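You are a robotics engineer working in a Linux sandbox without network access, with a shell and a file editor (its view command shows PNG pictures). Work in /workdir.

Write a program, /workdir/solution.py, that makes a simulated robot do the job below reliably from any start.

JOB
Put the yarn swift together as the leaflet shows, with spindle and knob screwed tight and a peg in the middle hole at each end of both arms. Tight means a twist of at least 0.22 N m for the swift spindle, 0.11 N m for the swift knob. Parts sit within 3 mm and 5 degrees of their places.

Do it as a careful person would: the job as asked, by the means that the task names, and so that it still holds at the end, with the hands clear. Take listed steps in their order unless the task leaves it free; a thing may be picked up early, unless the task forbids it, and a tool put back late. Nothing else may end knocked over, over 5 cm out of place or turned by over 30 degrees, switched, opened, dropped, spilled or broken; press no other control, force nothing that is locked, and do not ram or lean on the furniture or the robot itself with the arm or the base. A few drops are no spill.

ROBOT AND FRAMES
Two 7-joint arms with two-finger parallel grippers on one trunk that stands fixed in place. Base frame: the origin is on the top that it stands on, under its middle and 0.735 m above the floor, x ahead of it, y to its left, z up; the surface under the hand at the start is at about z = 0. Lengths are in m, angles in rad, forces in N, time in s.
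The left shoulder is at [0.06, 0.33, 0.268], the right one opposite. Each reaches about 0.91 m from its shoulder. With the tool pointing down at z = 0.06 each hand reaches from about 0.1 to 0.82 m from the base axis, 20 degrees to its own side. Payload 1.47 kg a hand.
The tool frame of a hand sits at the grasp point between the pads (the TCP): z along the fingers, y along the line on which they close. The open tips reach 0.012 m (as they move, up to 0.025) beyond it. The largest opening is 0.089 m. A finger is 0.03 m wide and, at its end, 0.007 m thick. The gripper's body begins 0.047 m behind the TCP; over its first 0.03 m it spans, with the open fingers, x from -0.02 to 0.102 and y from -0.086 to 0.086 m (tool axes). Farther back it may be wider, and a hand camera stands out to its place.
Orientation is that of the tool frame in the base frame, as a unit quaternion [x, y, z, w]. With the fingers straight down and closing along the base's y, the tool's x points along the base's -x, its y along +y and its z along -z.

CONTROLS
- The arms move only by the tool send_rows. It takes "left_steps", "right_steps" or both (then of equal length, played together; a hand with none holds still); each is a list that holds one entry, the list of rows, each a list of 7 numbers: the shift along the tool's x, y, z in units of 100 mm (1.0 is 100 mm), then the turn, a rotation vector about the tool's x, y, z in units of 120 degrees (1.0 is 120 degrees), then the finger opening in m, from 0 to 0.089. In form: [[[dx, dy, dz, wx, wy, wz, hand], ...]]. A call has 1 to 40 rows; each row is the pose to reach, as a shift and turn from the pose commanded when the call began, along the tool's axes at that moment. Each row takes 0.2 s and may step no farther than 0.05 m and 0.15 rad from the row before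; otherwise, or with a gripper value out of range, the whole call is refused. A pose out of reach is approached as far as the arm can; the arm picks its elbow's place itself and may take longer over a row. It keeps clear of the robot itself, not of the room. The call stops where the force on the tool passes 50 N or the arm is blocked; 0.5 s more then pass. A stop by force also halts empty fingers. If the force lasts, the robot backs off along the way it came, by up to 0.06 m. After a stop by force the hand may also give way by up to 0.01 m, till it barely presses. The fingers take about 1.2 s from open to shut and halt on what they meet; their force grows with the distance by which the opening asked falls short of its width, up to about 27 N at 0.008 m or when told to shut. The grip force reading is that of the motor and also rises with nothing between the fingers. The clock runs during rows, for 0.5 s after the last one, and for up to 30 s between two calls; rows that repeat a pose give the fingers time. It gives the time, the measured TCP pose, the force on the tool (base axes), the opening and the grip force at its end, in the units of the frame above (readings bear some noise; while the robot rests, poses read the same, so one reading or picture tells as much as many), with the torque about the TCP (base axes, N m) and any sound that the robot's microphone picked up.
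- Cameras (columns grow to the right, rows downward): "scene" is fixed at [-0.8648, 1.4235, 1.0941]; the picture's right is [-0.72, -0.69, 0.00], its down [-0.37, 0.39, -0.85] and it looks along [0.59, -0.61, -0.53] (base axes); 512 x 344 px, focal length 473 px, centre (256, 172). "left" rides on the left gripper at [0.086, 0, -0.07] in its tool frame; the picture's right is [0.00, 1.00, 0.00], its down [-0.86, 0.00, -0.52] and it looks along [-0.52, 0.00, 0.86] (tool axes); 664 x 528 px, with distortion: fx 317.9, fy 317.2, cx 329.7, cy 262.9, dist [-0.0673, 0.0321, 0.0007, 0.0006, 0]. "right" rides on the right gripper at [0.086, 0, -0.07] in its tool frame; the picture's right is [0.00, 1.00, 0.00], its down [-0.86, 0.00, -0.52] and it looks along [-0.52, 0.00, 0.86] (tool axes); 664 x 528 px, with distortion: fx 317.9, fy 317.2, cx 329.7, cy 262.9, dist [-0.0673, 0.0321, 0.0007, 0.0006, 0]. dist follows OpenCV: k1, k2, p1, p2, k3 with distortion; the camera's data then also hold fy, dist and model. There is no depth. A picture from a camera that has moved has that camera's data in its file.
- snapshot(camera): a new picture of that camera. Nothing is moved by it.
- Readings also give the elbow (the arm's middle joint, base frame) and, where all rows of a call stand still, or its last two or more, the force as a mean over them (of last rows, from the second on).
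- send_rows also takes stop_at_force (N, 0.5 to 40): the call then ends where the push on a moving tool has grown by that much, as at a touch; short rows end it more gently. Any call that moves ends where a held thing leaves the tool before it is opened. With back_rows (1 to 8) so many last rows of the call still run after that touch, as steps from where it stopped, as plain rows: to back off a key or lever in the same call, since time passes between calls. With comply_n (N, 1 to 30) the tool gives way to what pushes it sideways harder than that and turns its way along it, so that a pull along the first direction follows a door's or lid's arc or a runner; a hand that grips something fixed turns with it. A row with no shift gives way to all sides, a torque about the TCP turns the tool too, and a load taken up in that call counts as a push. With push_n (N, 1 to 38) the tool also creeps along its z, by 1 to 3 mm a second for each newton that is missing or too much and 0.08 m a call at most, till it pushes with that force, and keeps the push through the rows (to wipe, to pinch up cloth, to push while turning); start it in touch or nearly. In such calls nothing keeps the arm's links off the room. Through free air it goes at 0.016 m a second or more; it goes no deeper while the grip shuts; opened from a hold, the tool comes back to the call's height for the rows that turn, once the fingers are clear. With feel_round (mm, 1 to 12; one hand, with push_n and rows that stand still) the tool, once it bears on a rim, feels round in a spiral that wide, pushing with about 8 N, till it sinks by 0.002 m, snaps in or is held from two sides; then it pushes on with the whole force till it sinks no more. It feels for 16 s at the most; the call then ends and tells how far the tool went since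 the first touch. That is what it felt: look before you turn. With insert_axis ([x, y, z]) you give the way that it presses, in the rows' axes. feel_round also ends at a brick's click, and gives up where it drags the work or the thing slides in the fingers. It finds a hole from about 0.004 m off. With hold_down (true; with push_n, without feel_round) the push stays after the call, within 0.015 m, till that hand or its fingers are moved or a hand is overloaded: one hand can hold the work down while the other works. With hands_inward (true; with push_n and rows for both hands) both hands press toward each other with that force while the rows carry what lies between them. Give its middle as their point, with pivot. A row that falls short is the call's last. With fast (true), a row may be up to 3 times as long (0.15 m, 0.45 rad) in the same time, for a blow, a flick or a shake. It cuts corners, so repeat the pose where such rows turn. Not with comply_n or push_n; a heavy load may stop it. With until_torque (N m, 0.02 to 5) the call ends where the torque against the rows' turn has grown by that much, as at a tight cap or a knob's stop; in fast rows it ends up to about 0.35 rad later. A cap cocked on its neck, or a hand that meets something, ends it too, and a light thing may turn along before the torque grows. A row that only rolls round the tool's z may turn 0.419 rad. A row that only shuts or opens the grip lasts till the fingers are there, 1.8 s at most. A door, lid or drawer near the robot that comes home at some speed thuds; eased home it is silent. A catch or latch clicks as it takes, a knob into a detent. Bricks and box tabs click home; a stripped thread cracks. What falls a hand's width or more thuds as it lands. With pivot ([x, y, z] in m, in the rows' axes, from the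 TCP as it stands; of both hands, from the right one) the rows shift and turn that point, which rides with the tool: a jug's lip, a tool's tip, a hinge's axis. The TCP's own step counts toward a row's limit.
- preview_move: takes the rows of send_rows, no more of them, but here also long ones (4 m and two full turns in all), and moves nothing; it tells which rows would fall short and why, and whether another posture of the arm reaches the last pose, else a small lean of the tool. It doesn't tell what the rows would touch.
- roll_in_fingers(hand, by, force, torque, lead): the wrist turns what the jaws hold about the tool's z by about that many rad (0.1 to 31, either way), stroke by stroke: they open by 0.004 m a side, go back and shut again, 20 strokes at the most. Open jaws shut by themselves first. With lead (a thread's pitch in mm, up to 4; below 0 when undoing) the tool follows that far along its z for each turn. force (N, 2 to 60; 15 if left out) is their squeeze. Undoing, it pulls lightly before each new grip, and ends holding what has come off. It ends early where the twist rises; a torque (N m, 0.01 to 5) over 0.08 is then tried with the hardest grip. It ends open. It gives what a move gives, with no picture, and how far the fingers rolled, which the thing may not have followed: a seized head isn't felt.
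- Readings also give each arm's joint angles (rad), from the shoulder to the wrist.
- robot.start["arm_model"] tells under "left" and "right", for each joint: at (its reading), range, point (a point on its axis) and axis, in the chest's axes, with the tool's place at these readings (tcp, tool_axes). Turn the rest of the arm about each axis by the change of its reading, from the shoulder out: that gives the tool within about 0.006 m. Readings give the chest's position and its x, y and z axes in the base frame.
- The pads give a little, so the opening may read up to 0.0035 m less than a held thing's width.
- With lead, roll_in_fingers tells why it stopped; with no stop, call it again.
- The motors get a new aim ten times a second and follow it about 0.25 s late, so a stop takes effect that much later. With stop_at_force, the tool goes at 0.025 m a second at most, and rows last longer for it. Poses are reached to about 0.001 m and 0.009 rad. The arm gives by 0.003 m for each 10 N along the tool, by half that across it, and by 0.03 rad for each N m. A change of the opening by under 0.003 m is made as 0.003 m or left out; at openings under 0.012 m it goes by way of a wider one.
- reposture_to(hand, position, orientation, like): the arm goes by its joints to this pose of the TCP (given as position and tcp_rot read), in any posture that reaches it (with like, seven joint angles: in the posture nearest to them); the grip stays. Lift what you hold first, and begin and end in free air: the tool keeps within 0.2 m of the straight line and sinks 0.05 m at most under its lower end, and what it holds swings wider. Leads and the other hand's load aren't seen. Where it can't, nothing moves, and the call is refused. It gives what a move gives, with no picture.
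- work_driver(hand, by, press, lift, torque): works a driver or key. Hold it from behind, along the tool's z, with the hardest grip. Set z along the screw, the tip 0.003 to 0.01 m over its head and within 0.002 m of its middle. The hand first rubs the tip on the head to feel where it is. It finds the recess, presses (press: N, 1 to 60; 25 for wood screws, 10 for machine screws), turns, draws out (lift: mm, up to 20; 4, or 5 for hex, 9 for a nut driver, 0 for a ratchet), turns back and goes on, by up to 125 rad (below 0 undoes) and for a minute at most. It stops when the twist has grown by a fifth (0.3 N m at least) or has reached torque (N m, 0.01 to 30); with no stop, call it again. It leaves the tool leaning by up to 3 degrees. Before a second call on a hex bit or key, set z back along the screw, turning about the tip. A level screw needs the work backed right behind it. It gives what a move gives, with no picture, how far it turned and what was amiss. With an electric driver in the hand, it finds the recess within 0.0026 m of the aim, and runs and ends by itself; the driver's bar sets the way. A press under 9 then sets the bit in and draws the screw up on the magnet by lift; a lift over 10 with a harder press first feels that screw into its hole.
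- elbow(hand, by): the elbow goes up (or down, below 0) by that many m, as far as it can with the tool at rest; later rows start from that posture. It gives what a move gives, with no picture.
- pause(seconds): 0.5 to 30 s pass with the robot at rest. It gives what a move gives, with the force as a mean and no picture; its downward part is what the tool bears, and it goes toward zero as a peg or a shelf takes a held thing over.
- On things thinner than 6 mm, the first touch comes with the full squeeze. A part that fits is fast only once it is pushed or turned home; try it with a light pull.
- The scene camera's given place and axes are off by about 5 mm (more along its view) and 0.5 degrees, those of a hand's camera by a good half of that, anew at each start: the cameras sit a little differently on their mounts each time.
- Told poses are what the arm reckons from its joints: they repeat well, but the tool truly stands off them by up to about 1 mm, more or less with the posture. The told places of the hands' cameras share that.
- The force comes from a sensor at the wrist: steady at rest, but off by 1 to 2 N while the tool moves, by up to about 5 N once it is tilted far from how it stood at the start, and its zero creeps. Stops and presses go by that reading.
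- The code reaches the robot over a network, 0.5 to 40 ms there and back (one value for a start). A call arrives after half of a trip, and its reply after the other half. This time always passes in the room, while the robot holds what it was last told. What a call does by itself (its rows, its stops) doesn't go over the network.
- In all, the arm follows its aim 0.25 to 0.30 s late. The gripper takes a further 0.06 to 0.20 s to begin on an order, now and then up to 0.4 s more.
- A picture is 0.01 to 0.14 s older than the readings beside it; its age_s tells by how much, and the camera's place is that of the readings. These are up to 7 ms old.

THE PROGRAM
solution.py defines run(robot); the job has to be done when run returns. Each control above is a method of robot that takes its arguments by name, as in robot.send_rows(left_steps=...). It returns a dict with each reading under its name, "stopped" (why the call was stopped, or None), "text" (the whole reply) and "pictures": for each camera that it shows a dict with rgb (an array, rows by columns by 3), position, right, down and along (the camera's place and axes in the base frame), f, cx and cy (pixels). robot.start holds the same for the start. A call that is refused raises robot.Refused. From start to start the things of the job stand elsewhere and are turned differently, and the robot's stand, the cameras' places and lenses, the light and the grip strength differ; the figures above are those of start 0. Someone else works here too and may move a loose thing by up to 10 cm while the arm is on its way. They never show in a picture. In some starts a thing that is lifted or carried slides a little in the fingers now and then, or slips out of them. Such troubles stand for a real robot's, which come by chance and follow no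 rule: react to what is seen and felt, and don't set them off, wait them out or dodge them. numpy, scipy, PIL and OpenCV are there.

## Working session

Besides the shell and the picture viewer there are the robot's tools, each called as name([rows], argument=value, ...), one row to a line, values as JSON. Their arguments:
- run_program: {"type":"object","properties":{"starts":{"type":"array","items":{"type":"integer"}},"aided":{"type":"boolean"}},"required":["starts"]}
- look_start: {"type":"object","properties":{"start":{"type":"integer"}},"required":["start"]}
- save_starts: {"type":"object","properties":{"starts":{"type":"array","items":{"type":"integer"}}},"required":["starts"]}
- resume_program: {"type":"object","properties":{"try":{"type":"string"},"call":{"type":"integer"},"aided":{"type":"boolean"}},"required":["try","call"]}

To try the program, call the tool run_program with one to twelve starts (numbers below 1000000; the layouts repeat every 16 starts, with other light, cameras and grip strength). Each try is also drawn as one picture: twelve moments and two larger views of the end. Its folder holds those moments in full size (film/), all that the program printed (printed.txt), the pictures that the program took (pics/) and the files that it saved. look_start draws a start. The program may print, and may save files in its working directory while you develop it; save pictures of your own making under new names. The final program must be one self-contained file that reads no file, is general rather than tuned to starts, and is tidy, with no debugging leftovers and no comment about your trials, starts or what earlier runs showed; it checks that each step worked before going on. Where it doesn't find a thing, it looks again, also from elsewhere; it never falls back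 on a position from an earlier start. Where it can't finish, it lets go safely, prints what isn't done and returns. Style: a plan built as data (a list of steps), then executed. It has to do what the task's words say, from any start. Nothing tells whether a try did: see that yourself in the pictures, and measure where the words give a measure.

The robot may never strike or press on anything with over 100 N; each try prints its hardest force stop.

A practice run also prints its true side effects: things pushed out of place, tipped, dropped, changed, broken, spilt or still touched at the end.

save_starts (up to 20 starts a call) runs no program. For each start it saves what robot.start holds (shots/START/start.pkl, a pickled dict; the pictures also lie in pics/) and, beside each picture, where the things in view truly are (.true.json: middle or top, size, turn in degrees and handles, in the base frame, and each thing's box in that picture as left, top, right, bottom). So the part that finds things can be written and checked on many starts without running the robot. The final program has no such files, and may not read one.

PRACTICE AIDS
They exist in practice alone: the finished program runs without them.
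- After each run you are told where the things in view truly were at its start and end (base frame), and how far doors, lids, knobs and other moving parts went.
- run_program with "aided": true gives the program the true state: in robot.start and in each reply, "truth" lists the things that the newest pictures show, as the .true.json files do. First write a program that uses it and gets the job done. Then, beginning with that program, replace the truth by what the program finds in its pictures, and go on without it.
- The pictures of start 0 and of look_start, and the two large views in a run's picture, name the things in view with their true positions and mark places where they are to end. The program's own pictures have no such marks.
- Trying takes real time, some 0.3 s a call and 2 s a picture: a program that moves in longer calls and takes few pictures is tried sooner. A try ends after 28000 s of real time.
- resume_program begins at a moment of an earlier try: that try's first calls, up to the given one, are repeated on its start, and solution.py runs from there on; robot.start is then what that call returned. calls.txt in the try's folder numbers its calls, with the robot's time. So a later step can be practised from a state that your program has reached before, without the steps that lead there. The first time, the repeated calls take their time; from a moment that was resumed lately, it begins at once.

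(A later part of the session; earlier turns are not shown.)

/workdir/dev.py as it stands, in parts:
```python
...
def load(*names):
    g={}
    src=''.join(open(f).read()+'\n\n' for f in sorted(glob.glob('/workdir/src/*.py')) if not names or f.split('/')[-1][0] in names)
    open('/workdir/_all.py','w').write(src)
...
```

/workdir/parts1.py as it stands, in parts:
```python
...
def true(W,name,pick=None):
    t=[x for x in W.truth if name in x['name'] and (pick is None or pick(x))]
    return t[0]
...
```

```bash
cd /workdir && cat src/f_job.py
```

```text
# ---------------------------------------------------------------- the job

STROKE = (-0.75, -5.45)     # the tool's twist at the beginning and the end of a screwing stroke
TRIES = 3                   # to put a part in, each after a fresh look
ATTEMPTS = 4                # for each step


class Job(Bench):
    """The steps that the plan is made of."""
    home = None     # the pose in which the lower foot was found

    def take_stock(self, step):
        """Find the board and all the parts."""
        views = self.survey()
        every = sum(views.values(), [])
        self.scene.find_board(every)
        foot = self.parts['lower foot']
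        found = self.scene.search(foot, every, around=self.scene.board.middle, radius=0.13)
        if found is None:
            raise Setback('the lower foot is not seen on the board')
        foot.pose = found.pose
        for hand in self.hands:
            self.calibrate(hand, foot, views[hand])
        for part in self.parts.values():
            if part.shape is not RACK:
                found = self.scene.search(part, every)
                part.pose = found.pose if found else part.pose
        self.scene.find_board(every)
        pegs = np.array([part.pose[:2, 3] for part in self.scene.known() if part.shape is PEG])
        if len(pegs) > 1:
            row = np.linalg.svd(pegs - pegs.mean(0))[2][0]
            self.parts['rack'].pose = pose((*pegs.mean(0), BOARD_TOP), (0, 0, heading(row)))
        backward = foot.pose[:3, 0] @ self.scene.board.pose[:3, 0] < 0
        self.home = foot.pose = squared(foot) @ about(z=PI * backward)
        foot.base = self.scene.board

    # Putting a part on

    def seat(self, step):
        return self.parts[step.on].pose @ step.offset

    def put(self, step):
        """Bring a part to its seat, and see that it sits there."""
        part, seat, partner = self.parts[step.part], self.seat(step), self.partner(step)
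        if not part.base:
            self.make_room(part.at(seat))
            uncrossed = [hand for hand in self.hands
                         if not partner or hand.outward * (seat - partner.pose)[1, 3] > -0.15]
            hand = self.fetch(part, seat, uncrossed)
            self.insert(hand, step)
            self.sight_swift(views := [hand.look()])
            if self.in_place(part, views):
                return
        if not self.still_on(part):
            raise Setback(f'the {part.name} is not seen in its place')

    def still_on(self, part):
        """Whether a mounted part is seen in its place from above; if not, it counts as loose again."""
        self.sight_swift(views := self.overlook(part.middle))
        if not self.in_place(part, views):
            part.base = None
        return part.base is not None

    def make_room(self, bar):
        """Clear loose parts away from where a bar is to go."""
        for other in self.scene.known(bar) if bar.shape.length else ():
            if not other.base and other.shape not in (BLOCK, RACK) and in_the_way(other, bar):
                self.set_down(self.pick(other, self.hands).hand)

    def choose_seating(self, hand, step):
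        """How to turn the load on its seat, so that the hand has room and reach."""
        terrain, options, here = Terrain(self.scene, 0.004, hand.load), [], hand.polar(hand.aim, hand.twist)
        for turn in turns(hand.load.shape):
            tcp = shift(z=step.rest) @ self.seat(step) @ turn @ inv(hand.grip)
            if terrain.clearance(apply(tcp, gripper_points(round(hand.width + 0.014, 3)))) > -0.003:
                there = hand.polar(tcp)
                cost = hand.strain(tcp) + 0.1 * abs(there[1] + there[3] - here[1] - here[3])
                if hand.load.shape is KNOB:     # leave the wrist a whole stroke
                    cost += abs(there[3] - STROKE[0])
                if hand.load.shape is PEG:      # an arm's rocking is best seen from its side
                    cost += 0.5 * abs(tcp[:3, 0] @ self.seat(step)[:3, 0])
                options.append(Option(cost, hand, tcp, step.entry - step.rest + 0.03))
        tcp = self.first_in_reach(options, f'to the place of the {step.part}').tcp
        return inv(shift(z=step.rest) @ self.seat(step)) @ tcp @ hand.grip

    def insert(self, hand, step):
        """Sight the load and its seat in one picture, bring them together and let go."""
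        part = hand.load
        for _ in range(TRIES):
            turn = self.choose_seating(hand, step)
            self.travel(hand, shift(z=step.entry + 0.03) @ self.seat(step) @ turn @ inv(hand.grip))
            if self.partner(step) and self.other(hand).opening > 0:
                self.hold_peg(self.other(hand), self.partner(step))
            view, free_force = hand.look(), hand.force
            self.sight_load(hand, view)
            self.sight_swift([view])
            goal = self.seat(step) @ turn @ inv(hand.grip)
            hand.glide(shift(z=step.entry + 0.004) @ goal, 0.01)
            if step.enter(self, hand, step, free_force):
                break
            hand.rise(goal[2, 3] + step.entry + 0.01 - hand.aim[2, 3], 0.004)
        else:
            raise Setback(f'the {part.name} does not go into its place')
        self.release(hand)
        part.pose, part.base = shift(z=step.rest) @ self.seat(step), self.parts[step.on]
        hand.rise(HOVER)
        self.empty_hands()

    def feel_in(self, hand, step, free_force):
        """Bring the load home by feel alone."""
        return hand.sink((hand.tcp - hand.load.pose + self.seat(step))[2, 3] + step.rest, free_force)

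    def catch_thread(self, hand, step, free_force):
        """Feel the load onto its thread and give it a first turn; it is on if it then holds against a light pull."""
        if not self.feel_in(hand, step, free_force):
            return False
        hand.roll(hand.twist - STROKE[1], 0.12, push_n=5, until_torque=0.15)
        hand.ease(free_force)
        holds = hand.send(line(hand.aim, shift(z=0.005) @ hand.aim, 0.0005), stop_at_force=2)
        hand.ease(free_force)
        return holds

    def steer_in(self, hand, step, _):
        """Lower a peg into a free arm.  That rocks on the spindle at the least push, so a touch is seen, not felt."""
        peg, arm = hand.load, self.parts[step.on]

        def offset():
            """The hole's place, and the way to it from the peg's tip."""
            seen = fit([arm], [hand.look()], ROCKING, others=self.scene.known(arm))
            if seen.share() < 0.4:
                raise Setback(f'the {arm.name} is not seen under the {peg.name}')
            hole = (seen.pose @ step.offset)[:3, 3]
            return hole[2], hole - apply(peg.pose, [(0, 0, -step.entry)])[0]

        self.sight_load(hand, hand.look())
        level, way = offset()
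        top = hand.tcp[2, 3] + way[2]
        for depth in (0.0065, step.entry - 0.0015):
            for radius in RADII[:8]:
                centre = shift(*way[:2], top - depth - hand.aim[2, 3]) @ hand.aim
                hand.send(line(hand.aim, centre, 0.001), stop_at_force=3)
                if radius:
                    hand.circle(centre, radius, 0)
                height, way = offset()
                if height > level - 0.001:
                    break
            else:
                return False
            way = np.zeros(3)
        for _ in range(7):      # till the shoulder bears on the arm
            hand.send([shift(z=-0.0007) @ hand.aim])
            if offset()[0] < level - 0.0006:
                return True
        return False

    def enter_peg(self, hand, step, free_force):
        held = self.other(hand).opening == 0
        return (self.feel_in if held else self.steer_in)(hand, step, free_force)

    def partner(self, step):
        """The peg, if there is one, that already stands in the arm on which the step puts another."""
        return next((part for part in self.mounted() if part.shape is PEG and part.base.name == step.on), None)

    def hold_peg(self, hand, peg):
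        """Grip a peg where it stands, so that its arm cannot rock and shake it out."""
        grasp = self.first_in_reach(self.grasp_options(peg, None, [hand]), f'to hold the {peg.name}')
        grip = inv(peg.pose) @ grasp.tcp
        self.travel(hand, grasp.hover)
        hand.set_opening(grasp.opening)
        self.sight_swift([hand.look()])
        self.close_on(hand, peg, peg.pose @ grip)
        hand.load = None

    # Screwing

    def on_axis(self, hand, part, twist):
        """The tool's pose for turning a standing part."""
        place = apply(part.pose, [(0, 0, 0.008 + TIP)])[0]
        return pose(place) @ tool(heading(place - hand.shoulder) + twist)

    def turner(self, part):
        return min(self.hands, key=lambda hand: hand.strain(self.on_axis(hand, part, -PI)))

    def straddle(self, hand, part, twist):
        """Come down round a mounted part, with open fingers."""
        self.travel(hand, shift(z=HOVER) @ self.on_axis(hand, part, twist))
        hand.set_opening(part.shape.width + 0.016)
        self.sight_swift([hand.look()])
        hand.descend(self.on_axis(hand, part, twist), f'the {part.name}')

    def let_go(self, hand):
        self.release(hand)
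        hand.aim = hand.tcp
        hand.rise(HOVER)

    def screw(self, step):
        """Turn a part down its thread, stroke by stroke, till it comes to bear on its seat."""
        part = self.parts[step.part]
        hand = self.turner(part)
        self.straddle(hand, part, STROKE[0])
        for _ in range(14):
            hand.set_opening(0.0)
            if hand.roll(hand.twist - STROKE[1], 0.12, push_n=7, until_torque=0.15):
                break
            hand.set_opening(part.shape.width + 0.012)
            part.pose = shift(z=max(self.seat(step)[2, 3] - part.pose[2, 3], -0.0009)) @ part.pose
            hand.aim = hand.tcp
            hand.roll(hand.twist - STROKE[0], 0.4)
            hand.glide(self.on_axis(hand, part, STROKE[0]))
        else:
            raise Setback(f'the {part.name} turns and turns without coming to bear')
        self.let_go(hand)
        part.pose = self.seat(step)
        self.sight_swift(views := [hand.look()])
        if not self.in_place(part, views) and not self.in_place(part, self.overlook(part.middle)):
            raise Setback(f'the {part.name} has stopped turning, but is not seen down on its seat')

    def centre(self, step):
        """If the swift has crept over the board, slide it back by the part on its axis."""
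        part, foot = self.parts[step.part], self.parts['lower foot']
        distance, angle = apart(foot.pose, self.home)
        if distance > 0.0015 or angle > 0.03:
            hand = self.turner(part)
            self.straddle(hand, part, np.clip(hand.twist, STROKE[1], STROKE[0]))
            hand.set_opening(0.0)
            move = self.home @ inv(foot.pose)
            hand.drag(move @ hand.tcp)
            self.let_go(hand)
            for each in self.mounted():
                each.pose = move @ each.pose
            self.sight_swift([hand.look()])

    def steady(self):
        """Hold a foot by its end, leaning away from the middle.  Returns the hand that holds it."""
        feet, options = [self.parts['lower foot'], self.parts['upper foot']], []
        terrain = Terrain(self.scene, 0.003, *feet)
        for hand, foot, end, pitch in itertools.product(self.hands, feet, (0, PI), (-0.4, -0.25, -0.55)):
            tcp = foot.pose @ about(z=end) @ shift(0.1, 0, 0.018) @ tool(PI, pitch) @ shift(z=-0.015)
            side = hand.outward * (tcp - foot.pose)[1, 3]
            if side > -0.03 and terrain.clearance(apply(tcp, gripper_points(0.048))) > 0:
                turner = self.other(hand).strain(self.on_axis(self.other(hand), feet[0], -PI))
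                options.append(Option(hand.strain(tcp) + turner + abs(pitch + 0.4) - 15 * side, hand, tcp))
        hold = self.first_in_reach(options, 'to hold the feet')
        hand, grip = hold.hand, inv(feet[0].pose) @ hold.tcp
        self.travel(hand, hold.hover)
        hand.set_opening(0.048)
        self.sight_swift([hand.look()])
        hand.descend(feet[0].pose @ grip, 'the foot')
        hand.set_opening(0.0)
        return hand

    def tighten(self, step):
        """Twist a part till it bears the torque.  The feet are kept still by the other hand, or by a push."""
        part, holder, options = self.parts[step.part], None if step.push else self.steady(), []
        free = [hand for hand in self.hands if hand is not holder]
        for hand, twist in itertools.product(free, np.arange(-4.9, -0.7, 0.3)):
            tcp = self.on_axis(hand, part, twist)
            cost = hand.strain(tcp) + apart(hand.aim, tcp)[0]
            if holder:      # keep the camera on the far side
                cost += 10 * (tcp @ about(z=0.2))[:3, 0] @ (holder.tcp - tcp)[:3, 3]
            options.append(Option(cost, hand, tcp))
        chosen = self.first_in_reach(options, f'to the {part.name}')
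        hand, twist = chosen.hand, chosen.hand.polar(chosen.tcp)[3]
        self.straddle(hand, part, twist)
        push = {'push_n': step.push} if step.push else {}
        for torque in step.torques:     # a weak grip slips before it reaches the first
            hand.set_opening(0.0)
            if tight := hand.roll(0.48, 0.012, until_torque=torque, **push):
                break
            self.release(hand)
            hand.glide(self.on_axis(hand, part, twist))
        for each in filter(None, (hand, holder)):
            self.let_go(each)
            self.park(each)
        if not tight:
            self.screw(step)
            raise Setback(f'the {part.name} did not bear the twist')

    # Finishing

    def square_arms(self, step):
        """Press on the arms beside the knob, and swing them till they lie over the feet."""
        foot, knob = self.parts['lower foot'], self.parts['knob']
        arms = [part for part in self.mounted() if part.shape in ARMS]
        for _ in range(4):
            swing = np.mean([wrap(heading(arm.pose[:3, 0]) - heading(foot.pose[:3, 0]), PI / 2) for arm in arms])
            if abs(swing) < 0.035:
                return
            hand = self.turner(knob)
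            self.straddle(hand, knob, -PI)
            hand.lower(arms[0].pose[2, 3] + arms[0].shape.height + TIP - 0.006, 3, 0.001)
            hand.roll(swing, 0.02, push_n=8)
            hand.aim = hand.tcp
            hand.rise(HOVER, 0.005)
            for arm in arms:
                arm.pose = arm.pose @ about(z=-swing)
            self.sight_swift([hand.look()])
        raise Setback('the arms do not stay over the feet')

    def recount(self):
        """Find again any peg that has left its hole."""
        for peg in [part for part in self.mounted() if part.shape is PEG and not self.still_on(part)]:
            self.seek(peg)

    def inspect(self, step):
        """See that all the pegs still stand; put back those that do not, and then look again."""
        self.recount()
        missing = [each for each in step.steps if not self.parts[each.part].base]
        for each in missing:
            self.put(each)
        if missing:
            raise Setback('pegs had left their holes')

    def empty_hands(self):
        for hand in self.hands:
            hand.aim = hand.tcp
            if hand.load is None and hand.opening == 0:
                self.let_go(hand)
        for hand in self.hands:
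            if hand.load is not None:
                self.set_down(hand)

    def carry_out(self, step):
        """Do a step; after a setback, start anew with empty hands and a fresh look.  Returns whether it is done."""
        for attempt in range(ATTEMPTS):
            try:
                if attempt:
                    self.empty_hands()
                if attempt and self.mounted():
                    self.find_swift()
                    self.recount()
                for hand in self.hands:
                    if hand.skewed:
                        self.park(hand)
                step.action(self, step)
                return True
            except Setback as setback:
                print(f'{step}: {setback}')
        return False

    def withdraw(self):
        """Leave with empty hands; a load that finds no free spot is lowered where it is till it rests."""
        try:
            self.empty_hands()
        except Setback as setback:
            print(setback)
        for hand in self.hands:
            try:
                if hand.load is not None:
                    hand.lower(0.0, 3, 0.003)
                    self.let_go(hand)
                self.park(hand)
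            except Setback as setback:
                print(setback)


@dataclass
class Step:
    action: object
    part: str = ''
    on: str = ''                    # the part that it is placed by
    offset: np.ndarray = None       # its place in that part's frame
    entry: float = 0.0              # how far above its place it meets the rim or the tip
    rest: float = 0.0               # how far above its place it comes to rest on a thread
    enter: object = Job.feel_in     # how it is brought home from there
    torques: tuple = ()             # the twist to reach, and the least that will do
    push: float = 0.0
    steps: tuple = ()               # whose work is looked over

    def __str__(self):
        return f"{self.action.__name__.replace('_', ' ')} {self.part}".strip()


PARTS = {'lower foot': LOWER_FOOT, 'upper foot': UPPER_FOOT, 'lower arm': LOWER_ARM, 'upper arm': UPPER_ARM,
         **{f'peg {k}': PEG for k in range(1, 5)}, 'spindle': SPINDLE, 'knob': KNOB,
         'lower ring': RING, 'upper ring': RING, 'block': BLOCK, 'rack': RACK}
CROSSWISE = about(z=PI / 2)
SPINDLE_PLACE = ('spindle', 'lower foot', shift(z=0.022))
KNOB_PLACE = ('knob', 'spindle', shift(z=0.0584))
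PEG_STEPS = tuple(Step(Job.put, f'peg {k}', arm, shift(end * PEG_HOLES[1], 0, 0.018), entry=0.016, enter=Job.enter_peg)
                  for k, (arm, end) in enumerate(itertools.product(('lower arm', 'upper arm'), (-1, 1)), 1))

PLAN = [
    Step(Job.take_stock),
    Step(Job.put, 'upper foot', 'lower foot', CROSSWISE, entry=0.022),
    Step(Job.put, *SPINDLE_PLACE, entry=0.0165, rest=0.0063),
    Step(Job.screw, *SPINDLE_PLACE),
    Step(Job.centre, *SPINDLE_PLACE),
    Step(Job.tighten, *SPINDLE_PLACE, torques=(0.4, 0.3)),
    Step(Job.put, 'lower ring', 'spindle', shift(z=0.0244), entry=0.0446),
    Step(Job.put, 'lower arm', 'lower foot', shift(z=0.0544), entry=0.0366),
    Step(Job.put, 'upper arm', 'lower arm', CROSSWISE, entry=0.0276),
    Step(Job.put, 'upper ring', 'spindle', shift(z=0.0504), entry=0.0186),
    Step(Job.put, *KNOB_PLACE, entry=0.0106, rest=0.0074, enter=Job.catch_thread),
    Step(Job.screw, *KNOB_PLACE),
    Step(Job.centre, *KNOB_PLACE),
    Step(Job.tighten, *KNOB_PLACE, torques=(0.21, 0.16), push=10),
    Step(Job.square_arms),
    *PEG_STEPS,
    Step(Job.square_arms),
    Step(Job.inspect, steps=PEG_STEPS),
]


def run(robot):
    job = Job(robot, [Part(name, shape) for name, shape in PARTS.items()])
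    left_over = list(itertools.dropwhile(job.carry_out, PLAN))
    job.withdraw()
    print('Not done: ' + ', '.join(map(str, left_over)) if left_over else 'The swift is put together.')
```

```bash
cd /workdir && cat mk.py shim.py ed.py L.sh st.py mock.py sh.py; ls runs | tail -50
```

```text
"""mk.py final | mk.py [from=RUN:STEP] [stop=N] [x=FILE]"""
import sys,glob,base64,pickle
A=dict(a.split('=') if '=' in a else (a,1) for a in sys.argv[1:])
src='\n\n\n'.join(open(f).read().strip('\n') for f in sorted(glob.glob('/workdir/src/*.py')))+'\n'
if 'final' not in A:
    state,call,step='',0,0
    if 'from' in A:
        run,k=A['from'].split(':');raw=open(f'/workdir/runs/{run}/state_{k}.pkl','rb').read();d=pickle.loads(raw)
        state,call,step=base64.b64encode(raw).decode(),d['call'],int(A.get('step',d['step'] if isinstance(d['step'],int) else 99))
        print('resume',run,'call',call,'step',step)
    src+=f"\nRESUME_STATE={state!r}\nRESUME_CALL={call}\nRESUME_STEP={step}\nSTOP_STEP={int(A.get('stop',99))}\n"+open('/workdir/shim.py').read()
    if 'x' in A: src+='\n'+open(A['x']).read()
compile(src,'solution.py','exec');open('/workdir/solution.py','w').write(src)


# ================================================================ DEV SHIM
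import pickle, base64, time, traceback, os
np.set_printoptions(precision=4, suppress=True, linewidth=200)
_LOG = open('log.txt', 'w')
def log(*a):
    print(*a, file=_LOG, flush=True)
def _p(T):
    if T is None: return 'None'
    e = Rotation.from_matrix(T[:3, :3]).as_euler('ZYX', degrees=True)
    return '(%.1f %.1f %.1f y%.1f t%.1f)' % (*(T[:3, 3] * 1000), e[0], np.degrees(tilt(T)))
class _Robot:
    def __init__(s, robot):
        s._r = robot; s.start = robot.start; s.Refused = robot.Refused; s.n = RESUME_CALL; s.shots = []; s.truth = robot.start.get('truth'); s.t = 0
    def __getattr__(s, name):
        def f(**kw):
            r = getattr(s._r, name)(**kw)
            s.n += 1
            if name == 'preview_move':
                if not r['text'].startswith('every'): log('      preview:', r['text'][:240])
                return r
            s.t = r.get('time', s.t)
            if r.get('truth'): s.truth = r['truth']
            if name != 'snapshot':
                side = kw.get('hand') or ('left' if 'left_steps' in kw else 'right')
                o = {k: v for k, v in kw.items() if 'steps' not in k}
                ex = ' | '.join(l for l in r['text'].split('\n') if not l.startswith(('left_', 'right_', 'chest', 'time', 'left joints', 'right joints', 'truth')))
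                ex = ex.replace("the force on the tool changed by as much as was asked; the commanded pose now lies on the row's line, as far along as the tool got", 'TOUCH').replace('the torque grew by the amount asked; the commanded pose is now the measured one', 'TORQUE')
                log('      #%d %.0fs %s %s n%d %s' % (s.n, s.t, name[:4], side[0], len(kw.get(side + '_steps', [[]])[0]), o or ''), np.round(np.array(r[side + '_position']) * 1000, 1), 'w%.1f' % (r[side + '_width'] * 1000),
                    'F', np.round(r[side + '_wrist_force'], 1), 'T', np.round(r[side + '_ft_torque'], 2), 'J%s' % np.round(r[side + '_joint angles'], 1).tolist(), ex[:260])
            else:
                s.last = r
            return r
        return f
def _snap(): return {p.name: (p.pose, p.base and p.base.name) for p in JOB.parts.values()}
_look = Hand.look
def _dev_look(s):
    v = _look(s); R = s.robot; pic = dict(R.last['pictures'][s.side])
    pic['rgb'] = cv2.imencode('.jpg', pic['rgb'], [cv2.IMWRITE_JPEG_QUALITY, 97, cv2.IMWRITE_JPEG_SAMPLING_FACTOR, cv2.IMWRITE_JPEG_SAMPLING_FACTOR_444])[1]
    R.shots.append(dict(call=R.n, side=s.side, pic=pic, tcp=s.tcp, w=s.width, mount=s.mount.copy(), truth=R.last.get('truth'), grip=s.grip, load=s.load and s.load.name,
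                        before=_snap()))
    log('      #%d shot %d %s' % (R.n, len(R.shots) - 1, s.side)); return v
Hand.look = _dev_look
def terr(part):
    T = JOB.left.robot.truth
    if not T or part.pose is None: return ''
    key = {'lower foot': 'lower swift foot', 'upper foot': 'upper swift foot'}.get(part.name, [w for w in part.name.split() if w not in ('lower', 'upper')][0])
    T = [x for x in T if key in x['name'] and ('arm' not in part.name or (x['tilt'] > 90) == ('upper' in part.name))]
    if not T: return ''
    c = part.shape.corners; mid = apply(part.pose, [(c.min(0) + c.max(0)) / 2])[0]
    x = min(T, key=lambda x: norm(x['centre'] - mid)); return 'err %s true %s y%.0f t%d' % (np.round((mid - x['centre']) * 1000, 1), x['centre'], x['yaw'], x['tilt'])
def truth(*keys):
    for x in JOB.left.robot.truth or []:
        if any(k in x['name'] for k in keys): log('   T', x['name'], x['centre'], x['yaw'], x['tilt'])
def _after(cls, name, text):
    f = getattr(cls, name, None)
    if f is None: return
    def g(s, *a, **k):
        t0 = time.process_time()
        try: r = f(s, *a, **k)
        except Setback as e:
            log('  !', name, e); raise
        if name in ('locate', 'sight_load', 'sight_swift', 'close_on') and JOB.left.robot.shots: JOB.left.robot.shots[-1]['after'] = _snap()
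        try: tx = text(s, r, *a, **k)
        except Exception as e: tx = repr(e)
        log('   ', name, tx, '%.1fs' % (time.process_time() - t0)); return r
    g.__name__ = name
    setattr(cls, name, g)
_fit = fit
FITS = []
def fit(*a, **k):
    global LAST
    LAST = _fit(*a, **k); FITS.append(LAST); del FITS[:-60]
    if a[2] is ROCKING:
        h = next(h for h in JOB.hands if h.load); tip = apply(h.load.pose, [(0, 0, -0.016)])[0]; t = apply(inv(LAST.pose), [tip])[0]; e = np.sign(t[0])
        log('    rock sh%.2f hole z %.2f  tip radial %.2f tang %.2f depth %.2f' % (LAST.share(), 1000 * apply(LAST.pose, [(e * 0.145, 0, 0.018)])[0, 2], 1000 * (e * t[0] - 0.145), 1000 * e * t[1], 1000 * (0.018 - t[2])))
    return LAST
def chosen(part):
    return next((f for f in FITS[::-1] if any(p.pose is part.pose for p in f.parts)), LAST)
_after(Scene, 'search', lambda s, r, p, *a, **k: (p.name, r and ('q%.2f' % r.quality, _p(r.pose), terr(r.parts[0]))))
_after(Bench, 'calibrate', lambda s, r, h, *a: (h.side, np.round(h.mount * 1000, 1).tolist(), 'q%.2f' % LAST.quality))
_after(Bench, 'locate', lambda s, r, p, h: (p.name, 'q%.2f' % chosen(p).quality, _p(p.pose), terr(p)))
_after(Bench, 'close_on', lambda s, r, h, p, t: (p.name, 'sh%.2f' % LAST.share(), _p(LAST.pose), terr(LAST.parts[0]), 'grip', _p(h.grip)))
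_after(Bench, 'sight_load', lambda s, r, h, v: ('sh%.2f q%.2f' % (chosen(h.load).share(), chosen(h.load).quality), 'grip', _p(h.grip), terr(h.load)))
def _sw(s, r, *a):
    L = chosen(s.parts['lower foot'])
    return ('sh%.2f' % L.share(), [(p.name, '%.2f' % L.share(part=k), _p(p.pose)) for k, p in enumerate(L.parts) if p.shape.length and p.name != 'upper foot'], terr(L.parts[0]))
_after(Bench, 'sight_swift', _sw)
_after(Bench, 'first_in_reach', lambda s, r, o, what, *a: '%s: %s %s c%.2f %s %s' % (what, r.hand.side[0].upper(), np.round(r.hand.polar(r.tcp), 2).tolist(), r.cost, r.opening or '', '' if r.direct or not r.part else 'INDIRECT'))
for _n in ('feel_in', 'catch_thread', 'steer_in', 'enter_peg'):
    _after(Job, _n, lambda s, r, h, st, f: (r, 'over floor %.1f' % (((h.load.pose - s.seat(st))[2, 3] - st.rest) * 1000), 'free', np.round(f, 1)))
_after(Bench, 'in_place', lambda s, r, p, v: (p.name, bool(r), 'sh%.2f' % LAST.share(), 'd%.1f' % (1000 * apart(LAST.pose, p.pose)[0]), _p(LAST.pose), terr(LAST.parts[0])))
_after(Job, 'steady', lambda s, r: r.side)
_after(Job, 'hold_peg', lambda s, r, h, p: (h.side, h.force.round(1)))
ALL_STEPS = list(PLAN)
for _s in PLAN: _s.enter = getattr(Job, _s.enter.__name__)
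_after(Bench, 'set_down', lambda s, r, h: '')
_init = Job.__init__
def _dev_init(s, robot, *a):
    global JOB
    _init(s, robot, *a); JOB = s
    if RESUME_STATE:
        st = pickle.loads(base64.b64decode(RESUME_STATE))
        s.scene.board = Part('board', BOARD, st['board']); s.home = st.get('home', st['parts']['lower foot'][0])
        for n, (T, m, *_) in st['parts'].items():
            if m is True: m = next((x.on for x in ALL_STEPS if x.part == n), 'board')
            if n in s.parts: s.parts[n].pose, s.parts[n].base = T, s.parts.get(m, s.scene.board) if m else None
        for h, d in zip(s.hands, st['hands']):
            h.__dict__.update(d); h.load = h.load and s.parts[h.load]
Job.__init__ = _dev_init
def checkpoint(k):
    s = JOB; n = s.left.robot.n
    if s.scene.board is not None:
        pickle.dump(dict(call=n, step=k, home=s.home, board=s.scene.board.pose, parts=_snap(),
                         hands=[dict(mount=h.mount, aim=h.aim, opening=h.opening, grip=h.grip, source=h.source, load=h.load and h.load.name) for h in s.hands]), open('state_%s.pkl' % k, 'wb'))
    log('=== STEP', k, 'call', n)
SEEN = []
def dump(): pickle.dump(JOB.left.robot.shots, open('shots.pkl', 'wb'))
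def _wrap_step(k, st):
    act = st.action
    def a(job, step):
        checkpoint(k if k not in SEEN else '%dr%d' % (k, SEEN.count(k))); SEEN.append(k); log('===', act.__name__, step.part)
        try: act(job, step)
        except Setback as e:
            log('  !!', e); dump(); raise
        for p in job.mounted(): log('      M', p.name, _p(p.pose), terr(p))
        dump()
    a.__name__ = act.__name__; a.__doc__ = act.__doc__
    st.action = a
_run = run
def run(robot):
    R = _Robot(robot)
    for k, st in enumerate(PLAN): _wrap_step(k, st)
    del PLAN[STOP_STEP:]
    n = len(PLAN)
    del PLAN[:RESUME_STEP]
    t0 = time.process_time()
    try:
        _run(R); checkpoint(n)
        if 'experiment' in globals(): experiment(JOB)
    except Exception:
        log(traceback.format_exc()); print(traceback.format_exc()[-700:])
    finally:
        pickle.dump(R.shots, open('shots.pkl', 'wb'))
        print('calls', R.n, 'shots', len(R.shots), 'sim %.0f cpu %.0f' % (R.t, time.process_time() - t0))
def path(f): return '/workdir/'+(f if '.' in f else f'src/{f}.py')
def sub(f,*pairs):
    f=path(f);s=open(f).read()
    for a,b in zip(pairs[::2],pairs[1::2]):
        assert s.count(a)==1,(f,s.count(a),a)
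        s=s.replace(a,b)
    open(f,'w').write(s)
def cut(f,a,b,new):
    f=path(f);s=open(f).read();assert s.count(a)==1,(a,s.count(a));i=s.index(a);j=s.index(b,i+1) if b else len(s)
    open(f,'w').write(s[:i]+new+s[j:])
#!/bin/bash
# L.sh RUN 'start regex' N [brief]
awk "/$2/{p=1} p" runs/$1/log.txt | grep -v "      M " | awk '/preview:/{n++;last=$0;next} {if(n){sub(/.*\(row/,"(row",last);print "      [" n " previews] " substr(last,1,70);n=0} print}' | sed 's/ J\[[^]]*\] / /; s/ T \[[^]]*\]//; s/^     //; s/stop_at_force/saf/' | { if [ -n "$4" ]; then grep -v '^ #[0-9]* [0-9]*s '; else cat; fi; } | cut -c1-${W:-200} | head -$3
from dev import *
import _all
def job_at(run,k):
    st=pickle.load(open(f'/workdir/runs/{run}/state_{k}.pkl','rb'));n=int(run.split('start')[1])%16
    class R:
        start=pickle.load(open(f'/workdir/shots/{n}/start.pkl','rb'))
    J=Job(R,[Part(n,s) for n,s in PARTS.items()]);J.scene.board=Part('board',BOARD,st['board'])
    for n,(T,m,*_) in st['parts'].items():
        if m is True: m=next((x.on for x in PLAN if x.part==n),'board')
        J.parts[n].pose,J.parts[n].base=T,J.parts.get(m,J.scene.board) if m else None
    for h,d in zip(J.hands,st['hands']): h.__dict__.update(d);h.load=h.load and J.parts[h.load];h.tcp=h.aim;h.twist=h.polar(h.aim)[3]
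    return J
"""kinematic dry run of the plan on the 16 layouts, without pictures"""
from dev import *
import _all,json,traceback
V=int(__import__('os').environ.get('V',0))
def layout(s):
    T={}
    for cam in ['scene','left','right']:
        for x in json.load(open(f'shots/{s}/pics/000_{cam}.true.json'))['things']: T[(x['name'],tuple(x['centre']))]=x
    t=list(T.values());g=lambda k:[x for x in t if k in x['name']]
    bx,by,_=g('board')[0]['centre'];P={'board':pose((bx,by,0),(0,0,-PI/2)),'lower foot':pose((bx,by,.009),(0,0,-PI/2)),'block':pose((bx-.09,by+.25,.009)),'rack':pose((bx,by-.332,.009),(0,0,PI/2))}
    def at(x,h,tl=0):
        return pose(x['centre'],(0,-np.radians(x['tilt']) if tl else 0,0))@about(z=np.radians(x['yaw']))@shift(z=-h/2)
    for k in range(4): P[f'peg {k+1}']=pose((bx,by-.26-.048*k,.027))
    for x in g('swift arm'): P['upper arm' if x['tilt']>90 else 'lower arm']=at(x,.018)
    P['upper foot']=at(g('upper swift')[0],.022) if g('upper swift') else pose((bx-.06,by+.42,.009),(0,0,1.3))
    P['knob']=at(g('knob')[0],.024,1) if g('knob') else pose((bx-.095,by-.3,.009))
    r=[at(x,.008,1) for x in g('ring')]+[pose((bx-.12,by+.33,.009)),pose((bx-.1,by+.4,.009))]
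    P['lower ring'],P['upper ring']=r[:2]
    x=g('spindle')[0] if g('spindle') else dict(centre=[bx-.08,by+.12,.026],yaw=0)
    P['spindle']=pose(x['centre'],(0,0,np.radians(x['yaw']+90+(0 if s%2 else 180))))@about(y=PI/2)@shift(z=-.026) if 0 else pose(x['centre'],(0,0,np.radians(x['yaw'])))@about(y=PI/2)@shift(z=-.026)
    return P
class Mock:
    class Refused(Exception): pass
    def __init__(s,k):
        s.start=pickle.load(open(f'shots/{k}/start.pkl','rb'));s.start['left_joint angles'][2]=s.start['right_joint angles'][2]=0;s.r=dict(s.start);s.t=0;s.n=0;s.strokes=0;s.job=None;s.target=None
    def preview_move(s,**kw): return {'text':'every row is in reach'}
    def send_rows(s,**kw):
        side='left' if 'left_steps' in kw else 'right';rows=np.array(kw[side+'_steps'][0]);h=getattr(s.job,side);assert 1<=len(rows)<=40
        last=np.zeros(7);tw=h.twist;stopped=None
        if kw.get('until_torque',0)>0.2: stopped='torque'
        elif kw.get('push_n')==7:
            s.strokes+=1
            if s.strokes%7==0: stopped='torque'
        if kw.get('stop_at_force')==2: stopped='force'
        for r in rows:
            d,a=apart(pose(last[:3]*.1,last[3:6]*2*PI/3),pose(r[:3]*.1,r[3:6]*2*PI/3));pure=norm((r-last)[:5])<1e-6
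            assert d<=.05 and a<=(.419 if pure else .15),('row too long',d,a);last=r
            T=h.aim@pose(r[:3]*.1,r[3:6]*2*PI/3);tw=h.polar(T,tw)[3];assert -2*PI+.1<tw<-.1 or s.n<6,('twist',tw)
        s.t+=len(rows)*.2+.5;s.n+=1
        s.r[side+'_position']=T[:3,3];s.r[side+'_tcp_rot']=Rotation.from_matrix(T[:3,:3]).as_quat();j=list(s.r[side+'_joint angles']);j[6]=(tw+PI)*h.outward;s.r[side+'_joint angles']=j
        w=rows[-1,6]
        if w==0:
            if h.opening==0 and h.width<0.036 and h.width>0.01 and getattr(h,'shut',0): w=h.width
            else:
                tip=apply(T,[(0,0,.02)])[0];w=min(s.job.scene.known(),key=lambda p:np.abs(apply(inv(p.pose),[tip])[0]-apply(inv(p.pose),[tip])[0].clip(p.shape.corners.min(0),p.shape.corners.max(0))).sum()+(p.shape is RACK)).shape.width
            h.shut=1
        else: h.shut=0
        s.r[side+'_width']=w;s.r['stopped']=stopped;return dict(s.r)
class FF(Fit):
    quality=1.0
    def share(s,*a,**k): return 1.0
Fit.share=FF.share
_all.fit=lambda parts,*a,**k:FF(parts,None)
_all.measure=lambda part,*a,**k:FF([part.at(part.pose)],None)
Hand.look=lambda s:None
def feel(s,hand,step,*a):
    floor=(hand.tcp-hand.load.pose+s.seat(step))[2,3]+step.rest
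    hand.glide(shift(z=floor-hand.aim[2,3])@hand.aim)
    o=s.other(hand)
    if o.opening==0:
        A=apply(hand.tcp,gripper_points(0.03));B=apply(o.tcp,gripper_points(0.03))
        from scipy.spatial import cKDTree
        out.append('[%s gap %.0f]'%(o.side[0].upper(),1000*cKDTree(A).query(B)[0].min()))
    return True
for x in _all.PLAN:
    if x.enter is Job.feel_in: x.enter=feel
Job.feel_in=Job.steer_in=feel
def stock(s,step):
    s.left.robot.job=s;s.scene.board=Part('board',BOARD,P['board'])
    for n,p in s.parts.items(): p.pose=P.get(n)
    s.parts['lower foot'].base=s.scene.board;s.home=P['lower foot']
_all.PLAN[0].action=stock
cg=Bench.pick
def cg2(s,part,*a):
    t0=time.time();g=cg(s,part,*a);pl=g.hand.polar(g.tcp)
    out.append('%s:%s%s%s%s'%(part.name.replace('lower ','l').replace('upper ','u'),g.hand.side[0].upper(),'' if g.direct else '*','/%.1f'%norm(pl[4:]) if norm(pl[4:])>.1 else '','' if time.time()-t0<3 else '(%.0fs)'%(time.time()-t0)))
    if V: print(part.name,g.hand.side,pl,g.opening,g.direct)
    return g
Bench.pick=cg2
for k in map(int,sys.argv[1:]) if sys.argv[1:] else range(16):
    P=layout(k);R=Mock(k);out=[];t0=time.time()
    try: _all.run(R)
    except Exception: traceback.print_exc()
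    print(k,' '.join(out),'| %d calls %.0fs cpu %.0f'%(R.n,R.t,time.time()-t0),flush=True)
"""sh.py RUN idx[:r:k]... : logged shots with the believed parts (blue on edge / red not)"""
from dev import *
import _all
def load_shots(run):
    S=pickle.load(open(f'/workdir/runs/{run}/shots.pkl','rb'))
    for s in S:
        if s['pic']['rgb'].ndim<3: s['pic']['rgb']=cv2.imdecode(s['pic']['rgb'],1)
    return S
def vw(s): return View(s['pic'],s['mount'].copy(),s['tcp'],s['w'])
def parts_of(d):
    P={n:Part(n,PARTS.get(n,RACK),T) for n,(T,m) in d.items() if T is not None}
    for n,(T,m) in d.items():
        if m is True: m=next((x.on for x in PLAN if x.part==n),'board')
        if m and n in P: P[n].base=P.get(m,P[n])
    return P
def marked(view,parts,scale=1,gamma=0.75):
    im=draw(view,[],scale,gamma=gamma);S=[silhouettes(view,p) for p in parts]
    for k,p in enumerate(parts):
        o=outline(view,p,S[k],[s for j,g in enumerate(S) if j!=k for s in g])
        if o and len(o[0])>2:
            px=view.project(o[0]);off,st=find_edges(view,px,o[1],o[2],o[4],2)
            for u,a,b in zip(px,off,st): cv2.circle(im,tuple(((u+0.5)*scale-0.5).round().astype(int)),0 if scale<2 else 1,(0,80,255) if abs(a)<1.3 and b>4 else (255,255,0) if b<=4 else (255,0,255),-1)
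    return im
if __name__=='__main__':
    S=load_shots(sys.argv[1]);ims=[]
    for a in sys.argv[2:]:
        a=a.split(':');i=int(a[0]);s=S[i];v=vw(s);P=parts_of(s.get('after',s['before']))
        if len(a)>1:
            r=int(a[1]);k=max(1,round(300/r));im=marked(v,list(P.values()),k)
            c=v.project(P[a[2].replace('_',' ')].middle if len(a)>2 else apply(s['tcp'],[(0,0,0.035)])[0]).round().astype(int);u=min(max(c[0],r),664-r);w=min(max(c[1],r),528-r)
            im=im[(w-r)*k:(w+r)*k,(u-r)*k:(u+r)*k].copy()
        else: im=marked(v,list(P.values()))
        cv2.putText(im,str(i),(5,22),0,0.7,(255,255,255),2);ims.append(im)
    sheet(ims,cols=min(3,len(ims)) if len(ims)!=4 else 2)
032_start42
032_start44
032_start45
032_start47
033_start47
034_start39
034_start47
035_start39
035_start47
036_start39
036_start63
037_start36
037_start39
037_start41
037_start45
037_start47
037_start48
037_start49
037_start50
037_start51
037_start53
037_start59
037_start62
038_start47
039_start53
040_start47
041_start64
041_start65
041_start66
041_start67
041_start68
041_start69
041_start70
041_start71
041_start72
041_start73
041_start74
041_start75
042_start67
042_start75
042_start76
042_start77
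042_start78
042_start79
042_start80
042_start81
042_start82
042_start83
042_start84
042_start85
```

```bash
cd /workdir && python - <<'E'
import json
for s in range(16):
    T={}
    for cam in ['scene','left','right']:
        for x in json.load(open(f'shots/{s}/pics/000_{cam}.true.json'))['things']: T[(x['name'],tuple(x['centre']))]=x
    if s==0: print([k[0] for k in T])
    print(s,[ (x['name'][:14],x['centre'],x.get('size'),x['yaw']) for x in T.values() if 'board' in x['name'] or 'rack' in x['name']], [x['centre'][:2] for x in T.values() if 'peg' in x['name']][::3])
E
grep -h "enter_peg\|steer_in" runs/042_*/log.txt | grep -o "^ *[a-z_]* (\(True\|False\), 'over floor [-0-9.]*" | awk '{print $1,$2,$5}' | sort | awk '{k=$1 $2; a[k]=a[k] " " $3} END{for(k in a) print k, a[k]}'; grep -h "feel_in" runs/042_*/log.txt runs/037_*/log.txt | grep -o "(\(True\|False\), 'over floor [-0-9.]*" | awk '{print $4}' | sort -n | tr '\n' ' '
```

```text
['upper swift foot', 'bearing ring', 'bearing ring', 'swift arm', 'swift arm', 'swift peg', 'swift peg', 'swift peg', 'swift peg', 'swift spindle', 'swift knob', 'yarn swift leaflet', 'lower swift foot', 'green work board']
0 [('green work boa', [0.29, 0.2, 0.014], [0.92, 0.3, 0.028], -90.0)] [[0.29, -0.06], [0.29, -0.204]]
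1 [('green work boa', [0.34, -0.05, 0.014], [0.92, 0.3, 0.028], -90.0)] [[0.34, -0.31], [0.34, -0.454]]
2 [('green work boa', [0.29, 0.2, 0.014], [0.92, 0.3, 0.028], -90.0)] [[0.29, -0.06], [0.29, -0.204]]
3 [('green work boa', [0.34, -0.05, 0.014], [0.92, 0.3, 0.028], -90.0)] [[0.34, -0.31], [0.34, -0.454]]
4 [('green work boa', [0.34, 0.05, 0.014], [0.92, 0.3, 0.028], -90.0)] [[0.34, -0.21], [0.34, -0.354]]
5 [('green work boa', [0.34, -0.05, 0.014], [0.92, 0.3, 0.028], -90.0)] [[0.34, -0.31], [0.34, -0.454]]
6 [('green work boa', [0.34, 0.05, 0.014], [0.92, 0.3, 0.028], -90.0)] [[0.34, -0.21], [0.34, -0.354]]
7 [('green work boa', [0.29, 0.05, 0.014], [0.92, 0.3, 0.028], -90.0)] [[0.29, -0.21], [0.29, -0.354]]
8 [('green work boa', [0.34, 0.1, 0.014], [0.92, 0.3, 0.028], -90.0)] [[0.34, -0.16], [0.34, -0.304]]
9 [('green work boa', [0.34, 0.1, 0.014], [0.92, 0.3, 0.028], -90.0)] [[0.34, -0.16], [0.34, -0.304]]
10 [('green work boa', [0.34, 0.15, 0.014], [0.92, 0.3, 0.028], -90.0)] [[0.34, -0.11], [0.34, -0.254]]
11 [('green work boa', [0.34, 0.15, 0.014], [0.92, 0.3, 0.028], -90.0)] [[0.34, -0.11], [0.34, -0.254]]
12 [('green work boa', [0.34, -0.15, 0.014], [0.92, 0.3, 0.028], -90.0)] [[0.34, -0.41], [0.34, -0.554]]
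13 [('green work boa', [0.29, 0.0, 0.014], [0.92, 0.3, 0.028], -90.0)] [[0.29, -0.26], [0.29, -0.404]]
14 [('green work boa', [0.34, 0.15, 0.014], [0.92, 0.3, 0.028], -90.0)] [[0.34, -0.11], [0.34, -0.254]]
15 [('green work boa', [0.34, -0.05, 0.014], [0.92, 0.3, 0.028], -90.0)] [[0.34, -0.31], [0.34, -0.454]]
steer_in(True,  -1.0 -1.2 -1.3 -1.4 -1.5 -1.5 -1.5 -1.7 -1.7 -1.8 -1.8 -1.9 -1.9 -2.0 -2.0 -2.0 -2.2 -2.2 -2.2 -2.3 -2.4 -2.4 -2.5 -2.5 7.5
enter_peg(True,  -0.5 -0.8 -0.8 -0.9 -0.9 -1.0 -1.2 -1.3 -1.3 -1.3 -1.3 -1.4 -1.4 -1.4 -1.5 -1.5 -1.5 -1.5 -1.5 -1.5 -1.5 -1.5 -1.5 -1.5 -1.6 -1.7 -1.7 -1.7 -1.8 -1.8 -1.9 -1.9 -2.0 -2.0 -2.0 -2.1 -2.2 -2.2 -2.2 -2.2 -2.3 -2.4 -2.4 -2.4 -2.5 -2.5 -2.7 7.5
enter_peg(False,  10.1
-2.7 -2.4 -2.4 -2.2 -2.1 -2.0 -1.9 -1.7 -1.6 -1.6 -1.6 -1.6 -1.6 -1.5 -1.5 -1.5 -1.5 -1.5 -1.5 -1.5 -1.5 -1.5 -1.5 -1.5 -1.4 -1.4 -1.4 -1.3 -1.3 -1.3 -1.3 -1.3 -1.3 -1.2 -1.1 -0.9 -0.9 -0.8 -0.8 -0.7 -0.6 -0.5 -0.5 -0.5 -0.5 -0.5 -0.5 -0.4 -0.4 -0.3 -0.3 -0.3 -0.3 -0.3 -0.3 -0.3 -0.2 -0.2 -0.2 -0.2 -0.2 -0.2 -0.2 -0.1 -0.1 -0.1 -0.1 -0.1 -0.1 -0.1 -0.1 -0.1 -0.1 -0.1 -0.1 -0.0 -0.0 -0.0 -0.0 -0.0 -0.0 -0.0 -0.0 -0.0 0.0 0.0 0.0 0.0 0.1 0.1 0.1 0.1 0.1 0.1 0.1 0.1 0.2 0.2 0.2 0.2 0.2 0.2 0.3 0.3 0.3 0.3 0.3 0.3 0.3 0.4 0.4 0.4 0.4 0.4 0.4 0.4 0.4 0.4 0.4 0.4 0.4 0.5 0.5 0.5 0.5 0.6 0.6 0.6 0.6 0.6 0.6 0.6 0.7 0.7 0.7 0.7 0.7 0.7 0.7 0.7 0.7 0.7 0.7 0.8 0.8 0.8 0.8 0.8 0.8 0.8 0.8 0.8 0.8 0.8 0.8 0.8 0.8 0.8 0.8 0.8 0.9 0.9 0.9 0.9 0.9 1.0 1.0 1.0 1.0 1.0 1.1 1.1 1.1 1.1 1.1 1.1 1.1 1.2 1.2 1.2 1.2 1.2 1.2 1.2 1.2 1.2 1.2 1.2 1.2 1.2 1.2 1.3 1.3 1.3 1.3 1.3 1.4 1.4 1.4 1.4 1.4 1.5 1.5 1.5 1.7 1.7 2.0 2.0 2.0 2.3 2.5 3.1 10.1 
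```

```bash
cd /workdir && ./L.sh 042_start77 '=== STEP 16' 40 b | cut -c1-170; cat dev.py | head -50
```

```text
=== STEP 16 call 492
=== put peg 2
    first_in_reach to the peg 2: R [0.24, 0.3, 0.1, -3.14, 0.0, 0.0] c0.57 0.038  0.0s
 #496 shot 85 right
    locate ('peg 2', 'q1.00', '(291.2 -259.6 27.0 y2.7 t0.0)', 'err [ 1.2  0.4 -0.5] true [0.29, -0.26, 0.062] y-90 t0') 0.1s
    first_in_reach to the peg 2: R [0.24, 0.3, 0.1, -3.14, 0.0, 0.0] c0.09 0.038  0.0s
 #500 shot 86 right
    close_on ('peg 2', 'sh0.98', '(290.6 -259.7 26.4 y2.7 t0.1)', 'err [-0.4  0.3 -1.1] true [0.291, -0.26, 0.062] y-90 t0', 'grip', '(-0.6 -0.0 76.8 y14.1 t179.8)') 0.1s
    first_in_reach to the place of the peg 2: R [0.3, 0.68, 0.16, -3.84, 0.0, 0.0] c0.05   0.0s
    first_in_reach to hold the peg 1: L [0.3, -0.67, 0.16, -3.14, 0.0, 0.0] c0.50 0.038  0.0s
 #509 shot 87 left
    sight_swift ('sh0.86', [('lower foot', '0.57', '(290.7 1.3 9.0 y-89.8 t0.0)'), ('lower arm', '0.99', '(290.7 1.3 63.4 y-90.4 t0.0)'), ('upper arm', '0.99', '(290.7 1.
 #512 shot 88 left
    close_on ('peg 1', 'sh0.66', '(290.7 145.9 81.3 y-90.3 t0.1)', 'err [-1.3 -0.   0.8] true [0.292, 0.146, 0.115] y-82 t1', 'grip', '(-0.9 -0.0 75.6 y52.2 t179.9)') 0.1
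    hold_peg ('left', array([ 0.2, -0.4,  0.1])) 1.4s
 #514 shot 89 right
    sight_load ('sh0.97 q0.97', 'grip', '(-0.1 -0.1 76.7 y14.1 t179.8)', 'err [ 0.5 -0.2 -0.8] true [0.29, -0.144, 0.162] y-108 t1') 0.1s
    sight_swift ('sh0.78', [('lower foot', '0.86', '(291.1 1.3 9.0 y-89.8 t0.0)'), ('lower arm', '1.00', '(291.1 1.3 63.4 y-90.2 t0.0)'), ('upper arm', '0.64', '(291.1 1.
    feel_in (True, 'over floor -1.5', 'free', array([ 0.2, -0.8,  0.3])) 0.0s
    enter_peg (True, 'over floor -1.5', 'free', array([ 0.2, -0.8,  0.3])) 0.0s
 #525 shot 90 right
    sight_swift ('sh0.78', [('lower foot', '0.84', '(291.0 1.5 9.0 y-89.8 t0.0)'), ('lower arm', '1.00', '(291.0 1.5 63.4 y-90.0 t0.0)'), ('upper arm', '0.67', '(291.0 1.
    in_place ('peg 2', True, 'sh0.97', 'd0.1', '(291.0 -143.4 81.4 y-90.0 t0.8)', 'err [0.5 0.5 0.9] true [0.291, -0.144, 0.115] y-108 t0') 0.1s
=== STEP 17 call 525
=== put peg 3
    first_in_reach to the peg 3: R [0.23, -0.11, 0.1, -3.14, 0.0, 0.0] c0.66 0.038  0.1s
 #531 shot 91 right
    locate ('peg 3', 'q1.00', '(291.1 -355.9 27.0 y-1.6 t0.0)', 'err [ 0.1  0.1 -0.5] true [0.291, -0.356, 0.062] y-90 t0') 0.2s
    first_in_reach to the peg 3: R [0.23, -0.11, 0.1, -3.14, 0.0, 0.0] c0.16 0.038  0.0s
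 #535 shot 92 right
    close_on ('peg 3', 'sh0.96', '(290.7 -355.8 26.4 y-1.7 t0.1)', 'err [-0.3  0.1 -1.1] true [0.291, -0.356, 0.062] y-90 t0', 'grip', '(-1.1 -0.0 76.4 y-4.7 t179.8)') 0.
    first_in_reach to the place of the peg 3: R [0.34, 1.32, 0.16, -2.97, 0.0, -0.0] c0.20   0.0s
 #540 shot 93 right
    sight_load ('sh0.82 q0.82', 'grip', '(-0.3 0.1 76.2 y-4.7 t178.2)', 'err [ 0.5 -0.1 -0.1] true [0.145, 0.001, 0.163] y1 t0') 0.1s
    sight_swift ('sh0.85', [('lower foot', '0.45', '(291.1 1.5 9.0 y-90.0 t0.0)'), ('lower arm', '0.90', '(291.1 1.5 63.4 y-90.1 t0.0)'), ('upper arm', '0.99', '(291.1 1.
 #542 shot 94 right
    sight_load ('sh0.22 q0.22', 'grip', '(-0.8 0.1 76.2 y-4.7 t178.2)', 'err [ 0.3 -0.8 -0.6] true [0.145, 0.002, 0.136] y2 t2') 6.2s
 #543 shot 95 right
    rock sh0.94 hole z 81.44  tip radial 1.06 tang 0.10 depth -3.44
 #545 shot 96 right
import sys,pickle,glob,time
import numpy as np
def load(*names):
    g={}
    src=''.join(open(f).read()+'\n\n' for f in sorted(glob.glob('/workdir/src/*.py')) if not names or f.split('/')[-1][0] in names)
    open('/workdir/_all.py','w').write(src)
load()
from _all import *
np.set_printoptions(precision=4,suppress=True,linewidth=170)
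def ypr(T): return Rotation.from_matrix(T[:3,:3]).as_euler('ZYX',degrees=True)
def view_of(s,mount):
    if 'tcp' in s: T=s['tcp']
    else: T=np.eye(4);T[:3,:3]=s['R'];T[:3,3]=s['p']
    return View(s['pic'],mount,T,s['w'])
def draw(view,parts,scale=1,others=(),gamma=1.0):
    im=(255*(view.image.clip(0,255)/255)**gamma).astype(np.uint8)
    e=(view.free^cv2.erode(view.free,np.ones((3,3),np.uint8))).astype(bool);im[e]=(0,255,255)
    im=cv2.resize(im,None,fx=scale,fy=scale,interpolation=cv2.INTER_CUBIC)
    S=[silhouettes(view,p) for p in parts]
    for k,p in enumerate(parts):
        o=outline(view,p,S[k],[s for j,g in enumerate(S) if j!=k for s in g]+[s for q in others for s in silhouettes(view,q)])
        if o:
            for u in view.project(o[0]): cv2.circle(im,tuple(((u+0.5)*scale-0.5).round().astype(int)),0 if scale<2 else 1,(0,0,255) if p.shape is not BOARD else (255,0,255),-1)
    return im
def crop(view,parts,at,r=60,k=4,**kw):
    u,v=view.project(np.array(at)).round().astype(int);im=draw(view,parts,k,**kw);u=min(max(u,r),664-r);v=min(max(v,r),528-r)
    return im[(v-r)*k:(v+r)*k,(u-r)*k:(u+r)*k]
def sheet(ims,out='/workdir/pics/a.png',cols=3,scale=1):
    from PIL import Image
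    h=max(i.shape[0] for i in ims);w=max(i.shape[1] for i in ims);W=np.zeros((h*((len(ims)+cols-1)//cols),w*cols,3),np.uint8)
    for k,i in enumerate(ims): W[h*(k//cols):h*(k//cols)+i.shape[0],w*(k%cols):w*(k%cols)+i.shape[1]]=i
    if scale!=1: W=cv2.resize(W,None,fx=scale,fy=scale,interpolation=cv2.INTER_AREA)
    Image.fromarray(W).save(out)
```

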